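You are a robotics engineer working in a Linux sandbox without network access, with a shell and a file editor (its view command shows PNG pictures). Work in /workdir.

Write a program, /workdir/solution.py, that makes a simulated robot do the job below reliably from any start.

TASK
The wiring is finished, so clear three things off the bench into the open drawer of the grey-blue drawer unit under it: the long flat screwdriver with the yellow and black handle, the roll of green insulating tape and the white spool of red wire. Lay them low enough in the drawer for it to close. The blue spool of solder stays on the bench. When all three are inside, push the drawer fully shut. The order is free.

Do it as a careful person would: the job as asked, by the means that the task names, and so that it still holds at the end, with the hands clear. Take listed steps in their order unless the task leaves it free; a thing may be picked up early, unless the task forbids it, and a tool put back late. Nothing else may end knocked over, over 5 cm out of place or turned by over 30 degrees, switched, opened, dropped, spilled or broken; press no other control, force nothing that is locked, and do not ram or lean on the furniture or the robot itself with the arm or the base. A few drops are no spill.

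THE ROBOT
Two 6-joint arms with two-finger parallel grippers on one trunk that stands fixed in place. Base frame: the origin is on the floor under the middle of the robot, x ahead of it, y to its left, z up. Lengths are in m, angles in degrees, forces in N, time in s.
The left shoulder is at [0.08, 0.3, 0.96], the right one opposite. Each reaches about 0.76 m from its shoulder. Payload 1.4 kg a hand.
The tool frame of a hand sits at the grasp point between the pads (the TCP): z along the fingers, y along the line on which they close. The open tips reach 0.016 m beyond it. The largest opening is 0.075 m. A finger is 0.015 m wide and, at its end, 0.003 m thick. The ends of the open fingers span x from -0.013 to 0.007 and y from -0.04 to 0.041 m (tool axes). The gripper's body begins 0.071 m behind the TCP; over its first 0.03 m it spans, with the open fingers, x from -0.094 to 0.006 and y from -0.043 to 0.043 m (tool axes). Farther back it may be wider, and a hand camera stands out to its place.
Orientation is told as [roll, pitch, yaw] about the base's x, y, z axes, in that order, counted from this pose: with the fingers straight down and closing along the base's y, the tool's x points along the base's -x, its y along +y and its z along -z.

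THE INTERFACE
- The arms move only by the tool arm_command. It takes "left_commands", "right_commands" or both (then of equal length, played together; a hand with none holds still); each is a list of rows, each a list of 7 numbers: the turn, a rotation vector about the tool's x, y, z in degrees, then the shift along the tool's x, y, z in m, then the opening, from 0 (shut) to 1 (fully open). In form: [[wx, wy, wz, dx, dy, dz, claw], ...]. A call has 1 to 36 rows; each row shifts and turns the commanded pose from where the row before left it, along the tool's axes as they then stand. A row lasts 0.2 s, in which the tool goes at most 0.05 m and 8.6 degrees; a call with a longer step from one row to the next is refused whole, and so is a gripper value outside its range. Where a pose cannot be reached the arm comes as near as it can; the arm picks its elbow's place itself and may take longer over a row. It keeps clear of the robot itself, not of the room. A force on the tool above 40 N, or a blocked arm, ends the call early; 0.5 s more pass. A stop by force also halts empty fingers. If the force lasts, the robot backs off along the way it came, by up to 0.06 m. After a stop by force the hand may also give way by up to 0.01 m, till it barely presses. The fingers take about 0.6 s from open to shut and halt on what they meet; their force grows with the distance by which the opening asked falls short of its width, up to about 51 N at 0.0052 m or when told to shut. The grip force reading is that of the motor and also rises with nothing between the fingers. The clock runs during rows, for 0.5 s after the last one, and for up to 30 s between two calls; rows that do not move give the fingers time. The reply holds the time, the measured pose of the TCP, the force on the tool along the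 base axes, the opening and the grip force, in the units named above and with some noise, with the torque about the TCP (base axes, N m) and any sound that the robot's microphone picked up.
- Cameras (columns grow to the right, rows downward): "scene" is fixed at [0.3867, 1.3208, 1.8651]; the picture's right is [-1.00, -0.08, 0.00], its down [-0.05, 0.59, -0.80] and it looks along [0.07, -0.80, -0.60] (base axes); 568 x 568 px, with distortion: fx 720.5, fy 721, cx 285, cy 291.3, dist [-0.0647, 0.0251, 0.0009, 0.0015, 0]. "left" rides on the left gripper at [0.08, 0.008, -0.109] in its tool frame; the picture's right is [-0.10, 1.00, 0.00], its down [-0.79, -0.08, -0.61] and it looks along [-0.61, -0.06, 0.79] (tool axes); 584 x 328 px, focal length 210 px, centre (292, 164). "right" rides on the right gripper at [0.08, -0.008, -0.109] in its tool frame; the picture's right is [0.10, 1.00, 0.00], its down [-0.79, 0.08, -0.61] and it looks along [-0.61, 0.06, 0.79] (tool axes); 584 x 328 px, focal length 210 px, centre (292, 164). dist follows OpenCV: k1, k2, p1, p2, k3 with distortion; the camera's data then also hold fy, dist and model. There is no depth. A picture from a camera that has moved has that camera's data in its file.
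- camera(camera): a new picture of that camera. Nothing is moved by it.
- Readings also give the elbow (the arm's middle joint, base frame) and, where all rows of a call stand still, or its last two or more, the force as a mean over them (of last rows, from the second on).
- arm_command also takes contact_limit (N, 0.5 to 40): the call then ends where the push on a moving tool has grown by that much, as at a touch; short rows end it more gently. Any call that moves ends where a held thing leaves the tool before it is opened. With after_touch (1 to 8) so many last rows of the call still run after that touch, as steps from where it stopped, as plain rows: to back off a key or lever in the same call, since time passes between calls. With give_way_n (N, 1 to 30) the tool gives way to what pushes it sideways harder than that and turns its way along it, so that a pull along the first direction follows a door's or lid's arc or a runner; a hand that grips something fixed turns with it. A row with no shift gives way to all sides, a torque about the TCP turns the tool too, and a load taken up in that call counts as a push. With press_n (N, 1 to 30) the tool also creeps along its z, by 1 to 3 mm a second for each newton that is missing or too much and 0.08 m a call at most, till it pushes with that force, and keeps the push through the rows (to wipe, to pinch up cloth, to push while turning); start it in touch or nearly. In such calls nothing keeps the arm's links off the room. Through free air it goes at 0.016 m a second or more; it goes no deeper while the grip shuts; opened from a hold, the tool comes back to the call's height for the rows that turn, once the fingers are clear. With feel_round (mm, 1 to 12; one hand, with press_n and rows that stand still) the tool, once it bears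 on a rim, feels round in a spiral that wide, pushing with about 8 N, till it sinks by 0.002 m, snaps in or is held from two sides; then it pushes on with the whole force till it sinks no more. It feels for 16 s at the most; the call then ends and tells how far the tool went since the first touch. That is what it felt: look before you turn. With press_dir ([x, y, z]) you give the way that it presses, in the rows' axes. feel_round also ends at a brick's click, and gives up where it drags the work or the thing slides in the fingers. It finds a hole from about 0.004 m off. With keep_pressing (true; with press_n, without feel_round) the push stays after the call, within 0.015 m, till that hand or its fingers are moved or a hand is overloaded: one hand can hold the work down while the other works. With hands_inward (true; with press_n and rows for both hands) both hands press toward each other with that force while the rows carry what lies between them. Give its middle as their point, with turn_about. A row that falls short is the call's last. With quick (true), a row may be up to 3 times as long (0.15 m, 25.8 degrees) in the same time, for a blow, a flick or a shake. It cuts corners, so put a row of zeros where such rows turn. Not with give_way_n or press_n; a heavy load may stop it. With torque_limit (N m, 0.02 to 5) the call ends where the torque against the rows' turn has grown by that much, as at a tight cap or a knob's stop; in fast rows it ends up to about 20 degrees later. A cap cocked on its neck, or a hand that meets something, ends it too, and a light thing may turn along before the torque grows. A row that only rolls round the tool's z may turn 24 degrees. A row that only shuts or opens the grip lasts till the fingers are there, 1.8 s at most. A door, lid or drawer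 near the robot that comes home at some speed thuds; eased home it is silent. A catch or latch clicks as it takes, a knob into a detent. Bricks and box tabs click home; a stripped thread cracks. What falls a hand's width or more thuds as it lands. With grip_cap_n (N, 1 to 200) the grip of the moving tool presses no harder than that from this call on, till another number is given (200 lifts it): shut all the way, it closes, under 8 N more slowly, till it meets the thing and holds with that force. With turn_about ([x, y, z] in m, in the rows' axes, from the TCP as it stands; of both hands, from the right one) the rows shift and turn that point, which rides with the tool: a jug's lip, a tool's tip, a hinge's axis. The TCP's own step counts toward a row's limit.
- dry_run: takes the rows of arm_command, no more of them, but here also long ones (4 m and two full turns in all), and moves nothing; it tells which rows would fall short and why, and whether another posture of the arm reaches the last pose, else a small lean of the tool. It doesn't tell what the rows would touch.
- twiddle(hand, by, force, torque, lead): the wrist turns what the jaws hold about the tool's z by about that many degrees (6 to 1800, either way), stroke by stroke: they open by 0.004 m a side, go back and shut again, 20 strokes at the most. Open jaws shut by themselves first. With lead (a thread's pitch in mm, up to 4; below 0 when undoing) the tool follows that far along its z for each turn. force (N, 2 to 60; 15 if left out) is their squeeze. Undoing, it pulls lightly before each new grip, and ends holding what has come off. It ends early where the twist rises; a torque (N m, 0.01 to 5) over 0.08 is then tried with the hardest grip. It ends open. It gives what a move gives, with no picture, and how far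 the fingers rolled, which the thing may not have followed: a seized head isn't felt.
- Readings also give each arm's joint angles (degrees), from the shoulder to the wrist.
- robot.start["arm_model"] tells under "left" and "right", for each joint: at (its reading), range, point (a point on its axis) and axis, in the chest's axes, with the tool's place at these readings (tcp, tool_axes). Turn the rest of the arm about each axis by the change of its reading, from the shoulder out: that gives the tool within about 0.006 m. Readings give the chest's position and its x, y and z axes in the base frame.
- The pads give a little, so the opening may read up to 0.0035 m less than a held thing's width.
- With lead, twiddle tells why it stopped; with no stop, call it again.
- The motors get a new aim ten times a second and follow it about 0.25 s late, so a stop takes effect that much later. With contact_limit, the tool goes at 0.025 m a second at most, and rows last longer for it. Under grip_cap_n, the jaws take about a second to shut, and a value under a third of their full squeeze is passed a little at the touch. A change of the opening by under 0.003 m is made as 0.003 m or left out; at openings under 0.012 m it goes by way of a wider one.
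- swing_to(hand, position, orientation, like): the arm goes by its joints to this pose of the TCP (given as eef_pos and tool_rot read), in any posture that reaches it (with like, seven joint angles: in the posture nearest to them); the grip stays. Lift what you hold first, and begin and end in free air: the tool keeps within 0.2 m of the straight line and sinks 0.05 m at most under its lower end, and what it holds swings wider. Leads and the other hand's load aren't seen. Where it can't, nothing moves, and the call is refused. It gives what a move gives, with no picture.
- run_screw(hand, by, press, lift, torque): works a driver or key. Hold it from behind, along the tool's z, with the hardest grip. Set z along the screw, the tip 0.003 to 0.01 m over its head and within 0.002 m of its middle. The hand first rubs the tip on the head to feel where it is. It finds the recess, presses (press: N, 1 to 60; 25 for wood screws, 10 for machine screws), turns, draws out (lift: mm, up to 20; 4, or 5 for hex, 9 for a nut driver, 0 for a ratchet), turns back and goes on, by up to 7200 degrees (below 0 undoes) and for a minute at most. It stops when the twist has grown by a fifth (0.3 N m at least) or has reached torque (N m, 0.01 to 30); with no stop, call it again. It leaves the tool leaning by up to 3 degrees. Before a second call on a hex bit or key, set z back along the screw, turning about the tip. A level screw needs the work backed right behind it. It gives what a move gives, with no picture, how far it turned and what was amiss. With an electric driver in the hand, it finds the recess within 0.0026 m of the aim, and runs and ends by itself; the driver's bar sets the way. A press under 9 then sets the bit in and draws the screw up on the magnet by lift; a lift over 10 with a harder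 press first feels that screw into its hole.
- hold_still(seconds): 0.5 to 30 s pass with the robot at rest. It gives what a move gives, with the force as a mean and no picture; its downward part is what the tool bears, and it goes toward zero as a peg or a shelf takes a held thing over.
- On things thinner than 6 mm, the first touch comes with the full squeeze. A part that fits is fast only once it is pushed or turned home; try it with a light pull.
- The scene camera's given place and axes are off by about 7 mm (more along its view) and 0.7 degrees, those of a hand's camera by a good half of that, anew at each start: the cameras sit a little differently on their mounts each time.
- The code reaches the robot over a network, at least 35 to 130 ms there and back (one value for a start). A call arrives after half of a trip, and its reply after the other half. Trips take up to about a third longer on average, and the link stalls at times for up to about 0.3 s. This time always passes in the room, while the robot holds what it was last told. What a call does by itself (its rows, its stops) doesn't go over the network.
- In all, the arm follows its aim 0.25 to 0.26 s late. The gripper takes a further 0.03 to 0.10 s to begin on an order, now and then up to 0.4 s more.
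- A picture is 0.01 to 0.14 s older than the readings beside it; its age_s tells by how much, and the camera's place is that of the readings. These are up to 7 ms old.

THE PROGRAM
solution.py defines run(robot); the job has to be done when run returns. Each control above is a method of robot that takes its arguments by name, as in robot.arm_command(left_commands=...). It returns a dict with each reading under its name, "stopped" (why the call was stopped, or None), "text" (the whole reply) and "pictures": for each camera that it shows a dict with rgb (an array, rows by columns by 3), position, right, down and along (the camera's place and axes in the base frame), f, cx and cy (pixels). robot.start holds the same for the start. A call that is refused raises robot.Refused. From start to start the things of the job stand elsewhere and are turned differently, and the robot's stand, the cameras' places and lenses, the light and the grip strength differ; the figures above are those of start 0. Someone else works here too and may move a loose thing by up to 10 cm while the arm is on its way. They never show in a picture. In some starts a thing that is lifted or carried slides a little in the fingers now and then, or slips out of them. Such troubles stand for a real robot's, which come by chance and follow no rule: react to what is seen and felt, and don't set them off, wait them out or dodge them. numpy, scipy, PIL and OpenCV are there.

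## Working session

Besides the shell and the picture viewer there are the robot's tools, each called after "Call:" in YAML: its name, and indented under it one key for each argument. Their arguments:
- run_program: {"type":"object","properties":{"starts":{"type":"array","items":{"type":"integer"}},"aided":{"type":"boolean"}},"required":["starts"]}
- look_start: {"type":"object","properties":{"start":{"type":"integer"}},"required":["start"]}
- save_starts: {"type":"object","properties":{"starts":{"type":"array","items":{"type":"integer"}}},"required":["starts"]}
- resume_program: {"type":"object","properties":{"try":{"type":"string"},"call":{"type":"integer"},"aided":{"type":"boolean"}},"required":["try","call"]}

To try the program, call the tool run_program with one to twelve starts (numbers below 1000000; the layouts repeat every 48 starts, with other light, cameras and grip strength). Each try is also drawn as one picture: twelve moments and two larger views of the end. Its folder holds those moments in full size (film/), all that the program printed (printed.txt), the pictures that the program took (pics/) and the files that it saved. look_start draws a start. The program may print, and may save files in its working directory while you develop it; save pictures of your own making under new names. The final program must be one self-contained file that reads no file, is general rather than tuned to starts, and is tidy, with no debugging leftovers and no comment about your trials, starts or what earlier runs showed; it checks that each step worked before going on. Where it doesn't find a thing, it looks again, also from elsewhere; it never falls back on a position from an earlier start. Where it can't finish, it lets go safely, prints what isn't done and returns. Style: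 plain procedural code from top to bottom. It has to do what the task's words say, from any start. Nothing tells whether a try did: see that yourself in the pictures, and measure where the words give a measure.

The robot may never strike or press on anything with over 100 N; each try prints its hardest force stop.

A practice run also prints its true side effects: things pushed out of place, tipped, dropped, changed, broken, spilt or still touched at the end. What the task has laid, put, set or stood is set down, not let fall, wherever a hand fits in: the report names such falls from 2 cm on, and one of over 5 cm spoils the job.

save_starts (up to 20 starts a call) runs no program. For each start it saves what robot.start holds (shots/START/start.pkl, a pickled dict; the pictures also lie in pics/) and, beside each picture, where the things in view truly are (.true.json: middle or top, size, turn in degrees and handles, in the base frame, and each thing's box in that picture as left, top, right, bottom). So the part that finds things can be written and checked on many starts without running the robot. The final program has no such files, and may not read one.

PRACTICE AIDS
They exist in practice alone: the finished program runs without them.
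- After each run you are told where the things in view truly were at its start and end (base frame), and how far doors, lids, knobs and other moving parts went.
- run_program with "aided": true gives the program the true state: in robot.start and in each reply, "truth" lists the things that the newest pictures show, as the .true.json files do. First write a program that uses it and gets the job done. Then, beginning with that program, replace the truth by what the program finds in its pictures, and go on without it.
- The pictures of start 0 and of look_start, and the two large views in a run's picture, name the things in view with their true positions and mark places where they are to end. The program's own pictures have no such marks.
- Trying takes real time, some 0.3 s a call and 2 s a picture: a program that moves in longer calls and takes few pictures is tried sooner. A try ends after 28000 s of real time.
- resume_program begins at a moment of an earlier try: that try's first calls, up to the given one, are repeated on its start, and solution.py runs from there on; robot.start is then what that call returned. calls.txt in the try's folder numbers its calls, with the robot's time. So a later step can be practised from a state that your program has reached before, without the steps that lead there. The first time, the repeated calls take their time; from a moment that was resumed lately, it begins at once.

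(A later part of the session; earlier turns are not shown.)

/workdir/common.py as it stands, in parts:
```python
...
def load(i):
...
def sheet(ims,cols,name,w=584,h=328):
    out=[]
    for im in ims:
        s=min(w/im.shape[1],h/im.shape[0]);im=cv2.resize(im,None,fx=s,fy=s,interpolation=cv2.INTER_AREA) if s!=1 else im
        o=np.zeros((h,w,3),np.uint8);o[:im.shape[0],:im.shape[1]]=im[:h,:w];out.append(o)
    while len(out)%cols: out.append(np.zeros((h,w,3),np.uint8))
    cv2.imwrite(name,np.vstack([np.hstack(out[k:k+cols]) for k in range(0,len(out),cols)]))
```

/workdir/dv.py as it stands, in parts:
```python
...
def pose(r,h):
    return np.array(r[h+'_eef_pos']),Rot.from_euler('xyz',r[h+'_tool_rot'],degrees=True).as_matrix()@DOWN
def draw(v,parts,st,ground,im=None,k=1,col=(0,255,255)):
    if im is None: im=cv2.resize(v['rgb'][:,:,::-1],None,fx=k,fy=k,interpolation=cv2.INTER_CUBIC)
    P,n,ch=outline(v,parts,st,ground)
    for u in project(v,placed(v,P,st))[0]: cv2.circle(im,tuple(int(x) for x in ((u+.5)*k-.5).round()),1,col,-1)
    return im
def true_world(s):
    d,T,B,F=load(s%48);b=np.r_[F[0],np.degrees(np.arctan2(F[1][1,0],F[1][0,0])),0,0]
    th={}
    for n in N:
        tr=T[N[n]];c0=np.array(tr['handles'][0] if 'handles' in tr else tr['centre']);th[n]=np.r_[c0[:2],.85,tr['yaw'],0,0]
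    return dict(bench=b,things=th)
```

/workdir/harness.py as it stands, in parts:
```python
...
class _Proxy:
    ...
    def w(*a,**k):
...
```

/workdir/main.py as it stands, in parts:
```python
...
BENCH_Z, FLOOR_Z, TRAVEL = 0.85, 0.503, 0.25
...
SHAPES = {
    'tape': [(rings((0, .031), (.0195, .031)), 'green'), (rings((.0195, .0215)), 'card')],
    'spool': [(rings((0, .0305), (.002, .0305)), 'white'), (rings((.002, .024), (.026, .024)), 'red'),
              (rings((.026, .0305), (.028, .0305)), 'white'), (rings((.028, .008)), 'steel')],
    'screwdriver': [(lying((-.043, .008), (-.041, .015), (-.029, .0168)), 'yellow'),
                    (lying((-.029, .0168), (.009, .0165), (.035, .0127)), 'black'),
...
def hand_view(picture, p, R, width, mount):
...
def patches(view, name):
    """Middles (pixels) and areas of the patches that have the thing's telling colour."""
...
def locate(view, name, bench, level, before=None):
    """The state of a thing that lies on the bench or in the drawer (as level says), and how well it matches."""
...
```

```bash
cd /workdir && cat > tr.sh <<'EOF'
# sh tr.sh RUN from to : compact trace
grep -v -e ' picture ' -e '-> None$' runs/$1/trace.txt | sed -e 's/way:<(4, 6)> //' -e 's/0\.\([0-9][0-9][0-9]\)/\1/g' -e 's/, / /g' -e 's/^ *//' | cut -c1-170 | sed -n "$2,$3p"
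EOF
sh tr.sh 011_start0 24 125
```

```text
take tape {score:037 clear:023 hand:left grasp:[619 322 869 0 0 30] state:[428 078 503 -100 0 0]}
#12 t24.5 l move [579 322 958 0 0 30] off [-2 2 4] [0 0 1] F[-12 0 -4] w74.5 g0 elb60
see tape ([625 315 847 4 1 0],986) err [4 1 -3]
#14 t26.7 l move [607 312 892 0 0 30] off [-1 3 4] [0 0 0] F[-8 0 -1] w74.5 g0 elb61
see tape ([624 312 849 5 1 0],977) err [3 -2 -1]
#16 t28.2 l move [622 310 864 0 0 30] off [-3 2 6] [0 0 0] F[-10 1 1] w74.5 g0 elb58
see tape ([623 311 850 -0 1 0],974) err [2 -3 0]
#18 t30.0 l set_ [622 310 864 0 0 30] off [-1 2 7] [0 0 0] F[-5 1 0] w60.5 g23 elb58
-> True
store tape {score:037 clear:023 hand:left grasp:[619 322 869 0 0 30] state:[428 078 503 -100 0 0]}
#19 t32.0 l move [614 312 938 -0 -0 30] off [-2 1 -15] [0 0 -2] F[0 0 -2] w60.5 g23 elb47
#21 t38.0 l move [398 081 925 -100 0 25] off [1 -1 -5] [0 0 0] F[2 -1 0] w60.5 g23 elb86
#23 t41.2 l move [398 081 615 -100 0 25] off [-2 2 2] [0 0 0] F[-5 2 4] w60.5 g23 elb101
#25 t42.8 l move [429 081 563 -100 0 25] off [1 0 2] [0 1 0] F[-4 1 4] w60.5 g23 elb86
#27 t43.6 l move [428 081 561 -100 0 25] off [1 1 2] [0 0 0] F[-2 1 2] w60.5 g23 elb86
#28 t45.7 l move [428 080 513 -100 0 25] off [6 -4 9] [0 1 0] F[-3 0 6] w60.5 g22 elb78
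#30 t47.1 l set_ [428 080 513 -100 0 25] off [6 -4 9] [0 1 1] F[-2 -1 3] w74.9 g0 elb78
#31 t48.7 l move [428 080 573 -100 0 25] off [-2 1 -6] [0 0 0] F[1 -1 -4] w74.9 g0 elb87
#32 t50.0 l move [398 081 615 -100 0 25] off [-4 3 -5] [0 -1 0] F[5 0 -7] w74.9 g0 elb101
see tape ([424 077 500 -102 -2 -0],865) err [-4 -4 -3]
#34 t52.9 l move [398 081 925 -100 0 25] off [-1 2 -10] [0 -1 0] F[1 0 -2] w74.9 g0 elb88
best_storing spool -> {score:035 clear:019 hand:right grasp:[632 -235 869 10 0 35] state:[427 -122 503 90 0 -0]} (0.8s)
best_storing screwdriver -> {score:034 clear:023 hand:left grasp:[607 141 869 65 -25 10] state:[458 -042 503 80 0 -0]} (1.7s)
take spool {score:035 clear:019 hand:right grasp:[632 -235 869 10 0 35] state:[427 -122 503 90 0 -0]}
park 
#35 t61.8 l move [180 560 990 65 0 0] off [0 -1 0] [-1 0 0] F[-1 -6 -4] w0.0 g25 elb89
#36 t66.5 r move [587 -243 955 10 0 35] off [0 0 5] [0 0 1] F[-12 -1 -3] w74.5 g0 elb67
see spool ([626 -231 849 7 -1 3],959) err [-1 1 -1]
#38 t68.5 r move [603 -235 891 10 0 35] off [2 -1 8] [0 0 1] F[-4 -1 1] w74.5 g0 elb71
see spool ([629 -229 850 5 -1 2],855) err [2 3 0]
#40 t70.0 r move [624 -228 861 10 0 35] off [-2 -3 10] [0 0 0] F[-10 -2 1] w74.5 g0 elb67
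see spool ([629 -229 851 5 -1 2],795) err [2 3 1]
#42 t72.0 r set_ [624 -228 861 10 0 35] off [3 0 12] [0 0 2] F[-6 -2 2] w57.3 g25 elb66
-> True
store spool {score:035 clear:019 hand:right grasp:[632 -235 869 10 0 35] state:[427 -122 503 90 0 -0]}
#43 t74.0 r move [618 -230 940 10 0 37] off [-3 -2 -15] [0 0 -2] F[11 2 1] w57.3 g24 elb58
#45 t77.6 r move [397 -125 925 90 0 35] off [3 -3 -5] [0 1 -1] F[2 0 -1] w57.3 g24 elb99
#47 t80.8 r move [397 -125 615 90 0 35] off [-2 -3 1] [0 0 -1] F[-3 0 2] w57.3 g24 elb112
#49 t82.4 r move [427 -125 563 90 0 35] off [1 -2 1] [0 0 0] F[-4 -1 2] w57.3 g24 elb97
#51 t83.2 r move [426 -123 562 90 0 35] off [2 -3 1] [0 0 0] F[-2 -1 3] w57.3 g24 elb97
#52 t85.5 r move [426 -122 514 90 0 35] off [8 2 9] [0 -1 1] F[-2 -2 6] w57.3 g24 elb89
#54 t87.4 r set_ [426 -122 514 90 0 35] off [9 2 10] [0 -1 1] F[2 -1 -1] w74.9 g0 elb89
#55 t88.9 r move [426 -122 574 90 0 35] off [-3 -3 -4] [0 0 0] F[4 0 -6] w74.9 g0 elb99
#56 t90.3 r move [397 -125 615 90 0 35] off [-5 -2 -5] [0 1 0] F[3 1 -4] w74.9 g0 elb112
see spool ([426 -119 501 89 -1 1],442) err [-2 7 -2]
#58 t93.1 r move [397 -125 925 90 0 35] off [-2 -3 -6] [0 1 0] F[-2 0 -3] w74.9 g0 elb101
search spool
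park 
#59 t99.3 r move [180 -560 990 -65 0 0] off [1 1 1] [1 0 0] F[-2 5 -2] w0.0 g28 elb88
#61 t104.0 l move [539 137 980 -30 0 30] off [1 3 3] [0 0 1] F[-5 2 -2] w0.0 g25 elb60
#62 t104.8 l move [539 137 980 -30 -0 30] off [0 2 3] [0 0 1] F[-5 2 -2] w0.0 g26 elb60
#64 t105.6 l move [539 137 980 -30 0 30] off [0 2 3] [0 0 1] F[-5 2 -2] w0.0 g26 elb60
park 
#65 t110.2 l move [180 560 990 65 0 0] off [0 -1 0] [0 0 0] F[-1 -6 -4] w0.0 g26 elb89
#66 t115.2 r move [466 000 980 15 0 30] off [0 0 3] [0 0 0] F[-8 -8 -4] w0.0 g29 elb58
#67 t116.0 r move [466 000 980 15 0 30] off [0 0 3] [0 0 0] F[-4 -5 -3] w0.0 g29 elb58
#69 t116.8 r move [466 000 980 15 0 30] off [0 0 3] [0 0 0] F[-4 -5 -2] w0.0 g28 elb58
park 
#70 t122.0 r move [180 -560 990 -65 0 0] off [-1 0 1] [0 0 0] F[-3 7 -3] w0.0 g29 elb88
#71 t127.1 l move [541 417 980 -30 0 30] off [-2 1 2] [0 0 1] F[-10 -3 -5] w0.0 g25 elb53
#72 t127.8 l move [541 417 980 -30 -0 30] off [-2 1 2] [0 0 1] F[-7 -2 -3] w0.0 g25 elb53
#74 t128.6 l move [541 417 980 -30 0 30] off [-2 1 2] [0 0 1] F[-7 -2 -2] w0.0 g25 elb53
park 
#75 t133.7 l move [180 560 990 65 0 0] off [1 -1 0] [0 0 0] F[-2 -5 -3] w0.0 g25 elb88
#76 t137.9 r move [522 -181 980 -15 0 30] off [-1 -2 3] [0 0 0] F[-9 -6 -3] w0.0 g29 elb68
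#77 t138.6 r move [522 -181 980 -15 -0 30] off [-1 -2 3] [0 1 0] F[-5 -3 -2] w0.0 g29 elb68
#79 t139.4 r move [522 -181 980 -15 0 30] off [-1 -2 3] [0 1 0] F[-5 -3 -2] w0.0 g29 elb68
park 
#80 t143.7 r move [180 -560 990 -65 0 0] off [-1 1 0] [0 0 0] F[-1 4 -2] w0.0 g29 elb89
#81 t149.0 l move [391 191 925 -75 0 15] off [-3 4 -1] [0 0 0] F[-7 1 -3] w0.0 g25 elb100
#82 t150.8 l move [391 191 760 -75 -0 15] off [2 0 3] [0 0 0] F[-3 0 3] w0.0 g25 elb117
#84 t152.6 l move [391 191 925 -75 0 15] off [-1 2 -7] [0 -1 -1] F[-2 1 -3] w0.0 g26 elb99
park 
#85 t157.8 l move [180 560 990 65 0 0] off [1 -1 0] [0 0 0] F[-4 -6 -5] w0.0 g25 elb88
#86 t162.7 r move [338 -212 925 60 0 15] off [-2 -2 1] [0 0 0] F[-4 -3 -1] w0.0 g29 elb114
#87 t164.4 r move [338 -212 760 60 0 15] off [5 1 3] [0 0 1] F[-1 -1 3] w0.0 g28 elb133
#89 t166.2 r move [338 -212 925 60 0 15] off [-3 -2 -6] [0 0 -1] F[1 0 -2] w0.0 g29 elb115
best_storing screwdriver -> {score:034 clear:023 hand:left grasp:[607 141 869 65 -25 10] state:[458 -042 503 80 0 -0]} (1.6s)
take screwdriver {score:034 clear:023 hand:left grasp:[607 141 869 65 -25 10] state:[458 -042 503 80 0 -0]}
park 
#90 t172.7 r move [180 -560 990 -65 0 0] off [1 2 1] [1 0 0] F[-2 6 -2] w0.0 g28 elb88
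#91 t177.4 l move [571 142 960 65 -25 10] off [0 2 4] [0 0 0] F[2 1 2] w56.2 g0 elb63
see screwdriver ([610 157 850 249 2 -1],905) err [8 2 0] 4
#93 t179.6 l move [590 143 896 69 -25 10] off [0 0 8] [0 -1 0] F[-6 2 0] w56.2 g0 elb69
#94 t180.3 l move [590 145 893 69 -25 10] off [0 -1 7] [0 -1 0] F[0 0 2] w56.2 g0 elb69
see screwdriver ([609 158 851 249 2 -1],800) err [7 3 1] 4
#96 t181.9 l move [604 146 863 69 -25 10] off [-7 -2 18] [-1 0 0] F[-11 1 5] w56.2 g1 elb69
see screwdriver ([608 158 850 -111 2 -1],750) err [6 3 0] 4
#98 t183.1 l move [611 148 851 69 -25 10] off [-13 -4 29] [-1 0 -1] F[-12 2 9] w56.6 g1 elb67
see screwdriver ([609 158 849 -111 2 -1],774) err [7 3 -1] 4
#100 t185.2 l set_ [611 148 851 69 -25 10] off [-5 -4 25] [-1 -1 -1] F[-2 0 8] w33.1 g31 elb66
-> True
store screwdriver {score:034 clear:023 hand:left grasp:[607 141 869 65 -25 10] state:[458 -042 503 80 0 -0]}
#101 t187.3 l move [599 145 944 68 -26 9] off [-3 2 -15] [0 2 0] F[-3 2 -4] w33.1 g30 elb56
#103 t194.2 l move [398 -029 925 -100 20 10] off [-3 1 -9] [0 -1 -1] F[5 -6 0] w33.1 g30 elb80
#105 t197.4 l move [398 -029 615 -100 20 10] off [-6 0 -1] [0 -1 0] F[-2 2 4] w33.1 g30 elb92
#107 t199.3 l move [460 -029 563 -100 20 10] off [-4 -2 1] [0 0 1] F[-5 6 4] w33.1 g31 elb69
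#109 t200.1 l move [464 -027 562 -100 20 10] off [-5 -3 1] [0 0 0] F[-5 3 2] w33.1 g30 elb68
#110 t202.2 l move [465 -026 514 -100 20 10] off [-1 -1 17] [0 -1 -1] F[-11 8 17] w32.8 g30 elb58
#112 >> ['stopped in row 1 (left hand): the force on the tool passed its limit at 40 N (the readings are from after the stop); the commanded pose is now the measured one'
#112 t203.1 l set_ [465 -026 514 -100 20 10] off [6 -6 19] [0 0 0] F[5 -6 -5] w50.3 g0 elb57
#113 t204.9 l move [465 -026 575 -100 20 10] off [0 -1 9] [0 -1 -1] F[4 -4 -4] w55.8 g0 elb68
```

```bash
cd /workdir && sh tr.sh 011_start25 18 200 | grep -v -e '^park' -e ' 560 990' -e '-560 990' | awk '/^search/{s=1;print} /^best_st/{s=0} !s{print}' | cut -c1-140 | head -120; grep -n picture runs/011_start25/trace.txt | wc -l; cat showlog.py
```

```text
see screwdriver ([720 137 850 -105 0 0],660) err [33 30 0] -2
-> True
best_storing tape -> None (0.0s)
best_storing spool -> {score:019 clear:018 hand:right grasp:[689 -219 869 10 0 45] state:[422 -126 503 90 0 -0]} (0.6s)
best_storing screwdriver -> {score:013 clear:022 hand:left grasp:[695 104 869 73 -45 25] state:[422 -026 503 60 0 0]} (1.6s)
plan_pull tape -> {score:-217 hand:left first:[751 338 878 93 -54 0] last:[641 332 878 93 -54 0]} (0.1s)
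pull_nearer tape {score:-217 hand:left first:[751 338 878 93 -54 0] last:[641 332 878 93 -54 0]}
#12 t23.6 l move [681 334 948 93 -54 0] off [-3 0 3] [0 0 0] F[-9 -2 1] w0.0 g46 elb82
see tape ([725 341 861 -8 -1 4],959) err [-1 -2 11]
#14 t25.2 l move [728 340 911 93 -54 0] off [0 1 6] [0 -1 0] F[-12 -2 0] w0.0 g45 elb65
see tape ([724 342 862 -2 -1 3],938) err [-2 -1 12]
#16 t26.5 l move [739 342 893 93 -54 0] off [0 1 7] [0 -1 0] F[-8 -1 1] w0.0 g46 elb61
#18 t28.1 l move [739 342 865 93 -54 0] off [9 2 30] [0 -4 0] F[0 1 4] w0.0 g45 elb61
#20 t31.5 l move [629 336 865 93 -54 0] off [18 0 29] [0 -6 0] F[5 1 2] w0.0 g46 elb103
#22 t33.3 l move [629 336 925 93 -54 0] off [-2 -2 -9] [1 1 -1] F[0 0 -3] w0.0 g45 elb102
#23 t34.4 l move [579 333 965 93 -54 0] off [4 0 -2] [0 0 0] F[6 1 -1] w0.0 g45 elb110
see tape ([610 332 861 3 -1 3],953) err [-2 2 11]
best_storing tape -> {score:039 clear:023 hand:left grasp:[607 332 869 0 0 30] state:[423 074 503 -100 0 0]} (0.7s)
best_storing spool -> {score:019 clear:018 hand:right grasp:[689 -219 869 10 0 45] state:[422 -126 503 90 0 -0]} (0.6s)
best_storing screwdriver -> {score:013 clear:022 hand:left grasp:[695 104 869 73 -45 25] state:[422 -026 503 60 0 0]} (1.8s)
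take tape {score:039 clear:023 hand:left grasp:[607 332 869 0 0 30] state:[423 074 503 -100 0 0]}
#25 t43.5 l move [567 332 958 0 0 30] off [0 1 2] [0 0 0] F[4 0 2] w75.0 g0 elb64
see tape ([617 329 854 -8 -1 4],990) err [5 -1 4]
#27 t45.5 l move [596 327 901 0 0 30] off [-4 1 4] [0 0 0] F[-7 1 -1] w75.0 g0 elb65
#28 t46.2 l move [600 327 900 0 0 30] off [-1 2 5] [0 0 0] F[-7 0 -1] w75.0 g0 elb63
see tape ([616 329 855 -0 -1 4],978) err [4 -1 5]
#30 t47.7 l move [614 327 870 0 0 30] off [-1 1 8] [0 0 0] F[1 0 2] w75.0 g0 elb61
see tape ([616 329 856 -1 -1 4],952) err [4 -1 6]
#32 t49.7 l set_ [614 327 870 0 0 30] off [0 2 6] [0 0 0] F[-3 0 1] w59.4 g22 elb60
-> True
store tape {score:039 clear:023 hand:left grasp:[607 332 869 0 0 30] state:[423 074 503 -100 0 0]}
#33 t51.6 l move [607 329 944 0 0 30] off [-1 1 -10] [0 0 -1] F[-9 -1 -4] w59.4 g22 elb49
#35 t57.4 l move [393 077 925 -100 0 25] off [1 0 -3] [0 0 0] F[3 -2 0] w59.4 g22 elb87
#37 t60.6 l move [393 077 615 -100 0 25] off [-1 0 4] [0 0 0] F[-4 2 5] w59.4 g22 elb102
#39 t62.2 l move [423 077 563 -100 0 25] off [1 -1 4] [0 1 0] F[-5 1 3] w59.4 g22 elb87
#41 t63.0 l move [422 078 559 -100 0 25] off [0 -1 4] [0 0 0] F[-1 0 3] w59.4 g22 elb87
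#42 t65.3 l move [423 078 511 -100 0 25] off [15 -7 18] [0 2 0] F[-3 2 10] w59.4 g22 elb78
#44 t66.7 l set_ [423 078 511 -100 0 25] off [12 -6 13] [0 2 0] F[-3 1 7] w75.0 g0 elb78
#45 t68.5 l move [423 078 571 -100 0 25] off [-4 4 -5] [0 0 0] F[-1 0 -1] w75.0 g0 elb88
#46 t69.8 l move [393 077 615 -100 0 25] off [-4 5 -5] [0 -1 0] F[3 -1 -3] w75.0 g0 elb102
see tape ([421 072 502 2 2 4],836) err [-1 -18 -1]
#48 t72.7 l move [393 077 925 -100 0 25] off [-2 4 -6] [0 -1 0] F[-3 2 -3] w75.0 g0 elb88
best_storing spool -> {score:019 clear:018 hand:right grasp:[689 -219 869 10 0 45] state:[422 -126 503 90 0 -0]} (0.6s)
best_storing screwdriver -> {score:011 clear:020 hand:left grasp:[695 104 869 73 -45 25] state:[422 -026 503 60 0 0]} (1.7s)
plan_pull spool -> {score:-212 hand:right first:[695 -218 889 97 -42 0] last:[625 -227 889 97 -42 0]} (0.4s)
pull_nearer spool {score:-212 hand:right first:[695 -218 889 97 -42 0] last:[625 -227 889 97 -42 0]}
#51 t90.6 r move [625 -227 959 97 -42 0] off [0 -1 3] [0 0 0] F[-4 -1 0] w0.0 g41 elb82
see spool ([704 -219 849 7 -3 2],916) err [1 -2 -1]
#53 t92.4 r move [692 -220 916 97 -42 0] off [-2 2 5] [0 -1 0] F[-11 -3 0] w0.0 g40 elb60
see spool ([705 -221 851 9 -4 2],919) err [2 -4 1]
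#55 t93.8 r move [709 -222 893 97 -42 0] off [-1 2 5] [0 -1 0] F[-10 -2 0] w0.0 g40 elb54
#57 t95.4 r move [709 -222 865 97 -42 0] off [9 3 30] [0 -4 0] F[0 1 3] w0.0 g40 elb55
#59 t97.8 r move [639 -231 865 97 -42 0] off [19 2 27] [0 -6 0] F[8 1 3] w0.0 g40 elb86
#61 t99.4 r move [639 -231 925 97 -42 0] off [-1 -2 -13] [1 1 -1] F[-2 -2 -4] w0.0 g40 elb82
#62 t100.6 r move [590 -237 965 97 -42 0] off [4 -1 -4] [0 0 0] F[7 0 1] w0.0 g40 elb92
see spool ([653 -232 850 -1 -4 2],907) err [1 -1 0]
best_storing spool -> {score:034 clear:018 hand:right grasp:[649 -233 869 10 0 40] state:[422 -126 503 90 0 -0]} (0.7s)
best_storing screwdriver -> {score:011 clear:020 hand:left grasp:[695 104 869 73 -45 25] state:[422 -026 503 60 0 0]} (1.5s)
take spool {score:034 clear:018 hand:right grasp:[649 -233 869 10 0 40] state:[422 -126 503 90 0 -0]}
#64 t108.4 r move [598 -242 950 10 0 40] off [-1 3 -4] [1 0 0] F[2 0 0] w75.0 g0 elb73
see spool ([653 -233 849 -2 -2 3],877) err [1 -2 -1]
#66 t110.3 r move [628 -240 900 10 0 40] off [-4 2 2] [0 0 0] F[-7 0 1] w75.0 g0 elb70
#67 t111.0 r move [631 -240 894 10 0 40] off [-4 2 1] [0 0 0] F[-6 0 0] w75.0 g0 elb70
see spool ([654 -233 851 3 -2 3],838) err [2 -2 1]
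#69 t112.5 r move [654 -235 868 10 0 40] off [0 0 5] [0 0 1] F[-11 0 0] w75.0 g0 elb62
see spool ([654 -232 852 1 -2 3],773) err [2 -1 2]
#71 t114.7 r set_ [654 -235 868 10 0 40] off [0 1 4] [0 0 1] F[-3 0 1] w59.7 g22 elb62
-> True
store spool {score:034 clear:018 hand:right grasp:[649 -233 869 10 0 40] state:[422 -126 503 90 0 -0]}
#72 t116.4 r move [645 -236 939 10 -0 41] off [-3 0 -18] [0 0 -2] F[6 1 -1] w59.7 g22 elb55
#74 t120.1 r move [392 -130 925 90 0 40] off [2 -3 -6] [-1 0 -1] F[8 0 0] w59.7 g23 elb104
#76 t123.3 r move [392 -130 615 90 0 40] off [0 -3 0] [-1 0 -1] F[-3 0 4] w59.7 g23 elb115
#78 t124.9 r move [422 -130 563 90 0 40] off [1 0 1] [0 -1 -1] F[-3 0 3] w59.7 g22 elb100
#80 t125.7 r move [421 -130 562 90 0 40] off [1 0 1] [0 0 -1] F[-2 1 1] w59.7 g22 elb100
#81 t128.1 r move [420 -129 514 90 0 40] off [10 4 10] [0 -1 1] F[-1 0 6] w59.7 g22 elb92
#83 t129.9 r set_ [420 -129 514 90 0 40] off [11 5 11] [0 -1 1] F[0 1 0] w74.7 g0 elb92
#84 t131.4 r move [420 -129 574 90 0 40] off [-2 0 -4] [0 0 0] F[1 1 -3] w74.7 g0 elb101
#85 t132.8 r move [392 -130 615 90 0 40] off [-3 -1 -5] [0 1 0] F[3 -1 -3] w74.7 g0 elb114
see spool ([422 -124 502 93 -3 0],417) err [-4 4 -1]
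#87 t135.6 r move [392 -130 925 90 0 40] off [-1 0 -6] [0 1 0] F[-2 0 -3] w74.7 g0 elb104
search spool
best_storing screwdriver -> {score:011 clear:020 hand:left grasp:[695 104 869 73 -45 25] state:[422 -026 503 60 0 0]} (1.7s)
plan_pull screwdriver -> {score:-215 hand:left first:[700 128 891 74 -48 0] last:[594 158 891 74 -48 0]} (0.4s)
pull_nearer screwdriver {score:-215 hand:left first:[700 128 891 74 -48 0] last:[594 158 891 74 -48 0]}
#120 t219.4 l move [632 147 961 74 -48 0] off [-3 4 2] [0 0 0] F[-6 2 -1] w0.0 g1 elb82
see screwdriver ([682 102 858 -107 2 5],824) err [-5 -5 8] -4
search spool
best_storing screwdriver -> {score:016 clear:020 hand:left grasp:[678 088 869 73 -40 25] state:[422 -026 503 60 0 0]} (1.4s)
plan_pull screwdriver -> {score:-213 hand:left first:[682 112 892 72 -45 0] last:[596 139 892 72 -45 0]} (0.3s)
pull_nearer screwdriver {score:-213 hand:left first:[682 112 892 72 -45 0] last:[596 139 892 72 -45 0]}
#154 t301.5 l move [615 133 962 72 -45 0] off [-2 3 2] [0 0 0] F[1 1 1] w0.0 g0 elb82
see screwdriver ([685 102 857 -107 3 4],839) err [-2 -5 7] -4
#156 t303.2 l move [673 113 923 72 -45 0] off [2 4 5] [0 -1 0] F[-13 4 -1] w0.0 g0 elb62
#157 t304.1 l move [669 112 920 72 -45 0] off [2 4 2] [0 0 0] F[9 -1 2] w0.0 g1 elb63
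see screwdriver ([686 100 862 -106 1 2],807) err [-1 -7 12] -3
#159 t305.5 l move [684 107 910 72 -45 0] off [2 3 6] [0 -1 0] F[-13 3 -1] w0.0 g1 elb57
#160 t306.2 l move [685 108 905 72 -45 0] off [2 2 7] [0 -1 0] F[2 0 0] w0.0 g1 elb57
#162 t307.8 l move [685 108 877 72 -45 0] off [9 1 24] [0 -3 0] F[0 1 3] w0.0 g1 elb59
#164 t310.8 l move [599 135 877 72 -45 0] off [5 -3 2] [0 -1 -1] F[7 -3 -1] w0.0 g1 elb96
#166 t312.4 l move [599 135 937 72 -45 0] off [-1 -1 -10] [0 1 -1] F[0 -1 -1] w0.0 g0 elb91
#167 t313.6 l move [551 151 977 72 -45 0] off [3 0 -3] [0 0 0] F[8 -2 0] w0.0 g0 elb100
see screwdriver ([649 109 856 -105 2 5],691) err [0 -5 29] -0 tilt137
search spool
80
import sys
from common import *
L=pickle.load(open(sys.argv[1]+'/log.pkl','rb'))
ims=[]
for tag,c,r in L:
    im=r['pictures'][c]['rgb'][:,:,::-1].copy();cv2.putText(im,tag,(5,20),0,.7,(0,0,255),2);ims.append(im)
a=int(sys.argv[2]) if len(sys.argv)>2 else 0;b=int(sys.argv[3]) if len(sys.argv)>3 else 15
sheet(ims[a:b],3,'pics/a.jpg')
```

```bash
cd /workdir && sh tr.sh 011_start25 18 400 | grep -v -e '^park' -e ' 560 990' -e '-560 990' | awk '/^search/{s=1;print} /^best_st/{s=0} !s{print}' | cut -c1-140 | tail -n +121; cat > pick.py <<'EOF'
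# python pick.py RUN i j k ... -> pics/a.jpg
import sys
from common import *
ims=[]
for a in sys.argv[1:]:
    if not a.isdigit(): L=pickle.load(open('runs/'+a+'/log.pkl','rb'));continue
    tag,c,r=L[int(a)];im=r['pictures'][c]['rgb'][:,:,::-1].copy()
    if c=='scene': im=cv2.resize(im[120:448],(584,328))
    cv2.putText(im,tag,(5,20),0,.7,(0,0,255),2);ims.append(im)
sheet(ims,3,'pics/a.jpg')
EOF
grep -e 'picture' runs/011_start25/trace.txt | awk '{printf "%s:%s ",$1,$3}'
```

```text
#217 t418.1 l move [442 -033 563 -110 10 15] off [2 0 2] [0 0 0] F[-6 4 4] w33.3 g34 elb65
#219 t418.9 l move [439 -034 561 -110 10 15] off [3 1 2] [0 0 0] F[0 1 0] w33.3 g34 elb64
#220 t421.2 l move [439 -034 513 -110 10 15] off [3 2 23] [0 -2 -1] F[-7 6 15] w33.3 g34 elb54
#222 t422.6 l set_ [439 -034 513 -110 10 15] off [6 -1 15] [0 -1 0] F[-3 3 9] w56.4 g1 elb53
#223 t424.2 l move [439 -034 573 -110 10 15] off [0 4 -7] [0 -1 0] F[6 -5 -5] w56.1 g0 elb65
#224 t425.9 l move [362 -033 615 -110 10 15] off [1 5 -7] [0 -1 0] F[4 -4 -4] w56.1 g0 elb92
see screwdriver ([446 -046 506 63 5 -0],866) err [-1 -26 14] -2 tilt65
#226 t428.8 l move [362 -033 925 -110 10 15] off [3 3 -8] [0 -1 0] F[-2 4 -3] w56.1 g0 elb79
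search spool
#2:0 #4:1 #7:2 #9:3 #11:4 #13:5 #15:6 #17:7 #19:8 #21:9 #24:10 #26:11 #29:12 #31:13 #34:14 #36:15 #38:16 #40:17 #43:18 #47:19 #52:20 #54:21 #56:22 #58:23 #60:24 #63:25 #65:26 #68:27 #70:28 #73:29 #75:30 #77:31 #79:32 #82:33 #86:34 #89:35 #92:36 #97:37 #102:38 #107:39 #112:40 #117:41 #121:42 #123:43 #126:44 #131:45 #136:46 #141:47 #146:48 #151:49 #155:50 #158:51 #161:52 #163:53 #165:54 #168:55 #170:56 #173:57 #178:58 #183:59 #188:60 #193:61 #198:62 #202:63 #205:64 #207:65 #209:66 #212:67 #214:68 #216:69 #218:70 #221:71 #225:72 #228:73 #231:74 #236:75 #241:76 #246:77 #251:78 #256:79 
```

```bash
cd /workdir && python pick.py 011_start25 51 52 53 54 55 34 41 71 72; sh tr.sh 011_start25 18 400 | grep -A12 '^take screw' | cut -c1-140
```

```text
take screwdriver {score:026 clear:021 hand:left grasp:[646 096 869 75 -35 15] state:[437 -046 503 70 0 -0]}
park 
#200 t390.1 r move [180 -560 990 -65 0 0] off [-1 3 -1] [1 0 0] F[-3 4 -3] w0.0 g16 elb89
#201 t395.1 l move [597 088 952 75 -35 15] off [2 2 5] [0 -1 0] F[-1 1 1] w55.5 g0 elb66
see screwdriver ([659 106 851 258 -3 1],783) err [10 -8 24] 3 tilt137
#203 t397.4 l move [634 086 892 78 -35 15] off [-1 0 3] [0 0 0] F[-9 4 -1] w55.5 g0 elb59
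#204 t398.1 l move [637 088 894 78 -35 15] off [1 -1 6] [0 -1 0] F[-7 3 -1] w55.5 g0 elb58
see screwdriver ([657 118 852 -103 -3 1],694) err [8 4 25] 2 tilt137
#206 t399.7 l move [653 106 866 77 -35 15] off [-3 -10 27] [-1 -1 -1] F[-6 -1 6] w55.5 g0 elb58
see screwdriver ([653 114 856 -103 -2 0],588) err [4 0 29] 2 tilt137
#208 t400.9 l move [653 111 855 77 -35 15] off [-2 -14 37] [-1 -2 -2] F[-3 -1 12] w55.5 g0 elb58
see screwdriver ([655 117 853 -103 -2 0],669) err [6 3 26] 2 tilt137
#210 t403.0 l set_ [653 111 855 77 -35 15] off [6 -10 34] [0 -3 -1] F[-8 2 4] w34.2 g34 elb59
```

View /workdir/pics/a.jpg

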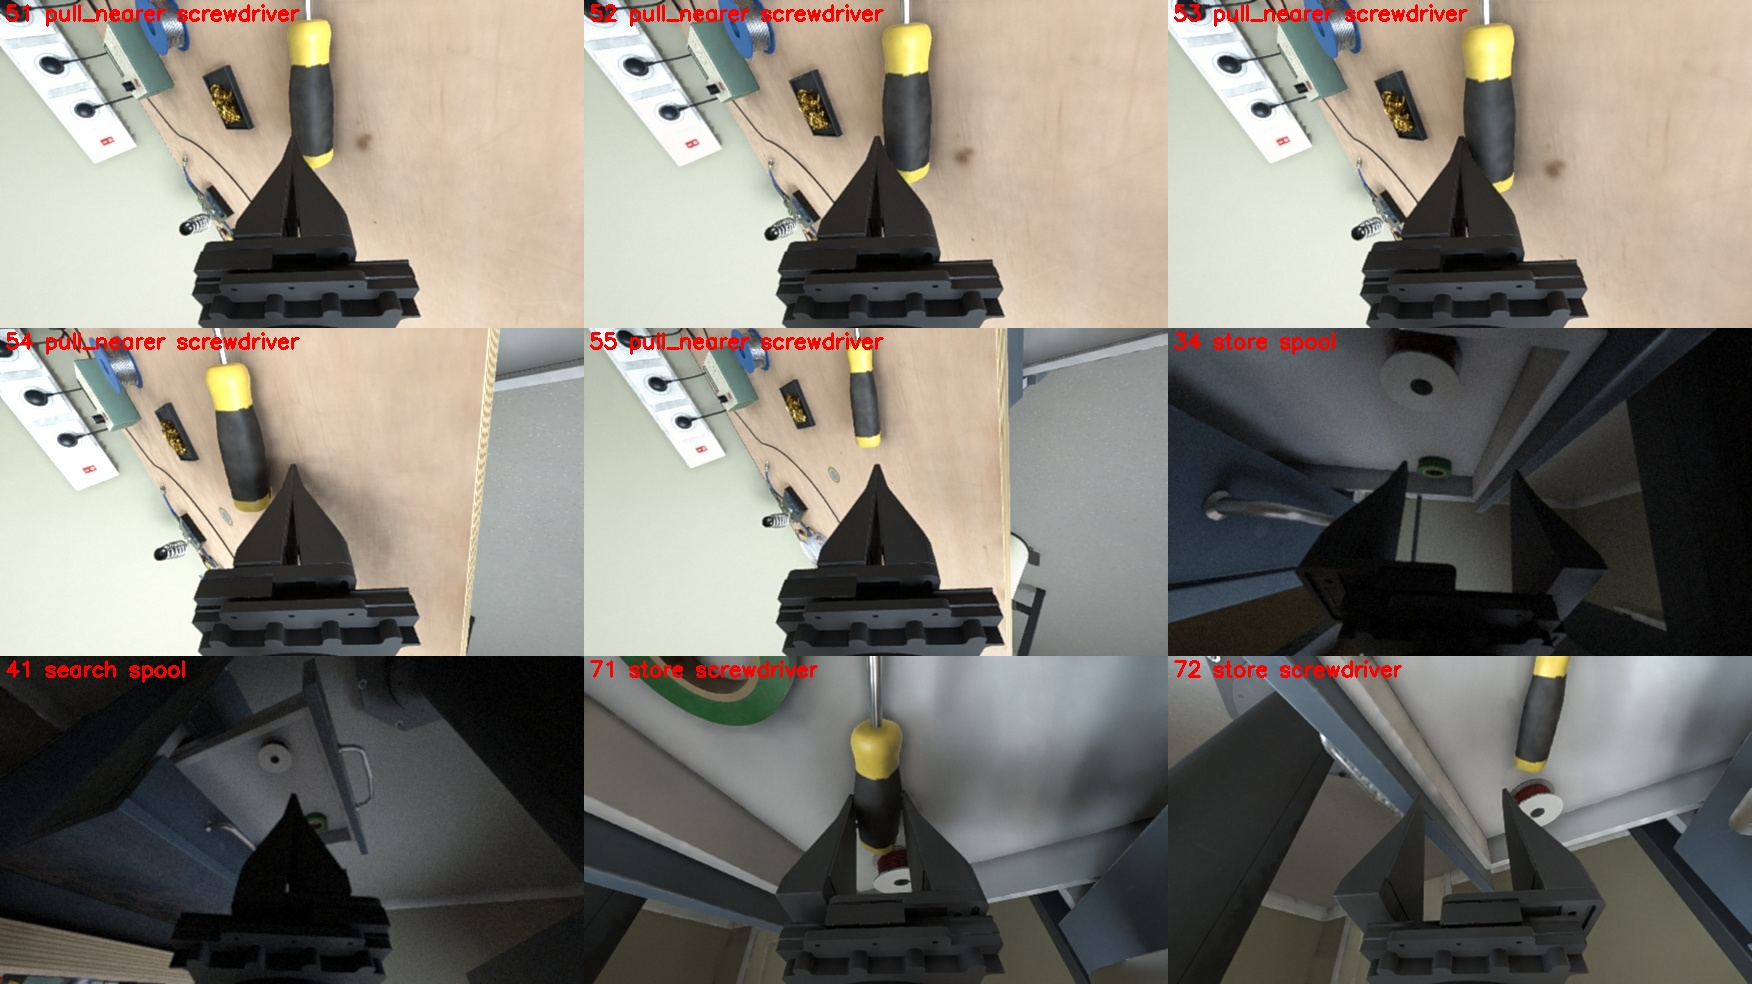

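```bash
cd /workdir && cat > t20.py <<'EOF'
from dv import *
ims=[]
def hv(c,r,gain):
    pic=dict(r['pictures'][c]);p,R=pose(r['reading'],c)
    if gain: pic['rgb']=np.uint8(np.clip(pic['rgb']*np.clip(190/np.percentile(pic['rgb'],97),1,3),0,255))
    return hand_view(pic,p,R,r['reading'][c+'_width'],np.zeros(3))
for run,s in (('011_start25',25),('011_start0',0)):
    L=pickle.load(open(f'runs/{run}/log.pkl','rb'));w=true_world(s)
    ks=[k for k,(t,c,r) in enumerate(L) if c!='scene' and r['reading'][c+'_eef_pos'][2]<.8 and 'spool' in t]
    for k in ks[3:6]:
        t,c,r=L[k]
        for gain in (0,1):
            v=hv(c,r,gain);st,f=locate(v,'spool',w['bench'],FLOOR_Z,np.array([.427,-.125,.503,0,0,0]))
            print(run,t,gain,round(f,2),st.round(3),np.percentile(r['pictures'][c]['rgb'],[50,97]),patches(v,'spool')[1][:3])
        im=draw(v,SHAPES['spool'],st,'pale');ims.append(im)
sheet(ims,3,'pics/a.jpg')
EOF
python t20.py
```

```text
011_start25 34 store spool 0 0.41 [ 0.422 -0.122  0.503  2.396 -2.038 -0.008] [ 35. 100.] []
011_start25 34 store spool 1 0.45 [ 0.422 -0.122  0.502  1.901 -2.409  0.166] [ 35. 100.] [4]Traceback (most recent call last):
  File "/workdir/t20.py", line 14, in <module>
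    print(run,t,gain,round(f,2),st.round(3),np.percentile(r['pictures'][c]['rgb'],[50,97]),patches(v,'spool')[1][:3])
                                ^^^^^^^^
AttributeError: 'NoneType' object has no attribute 'round'
```

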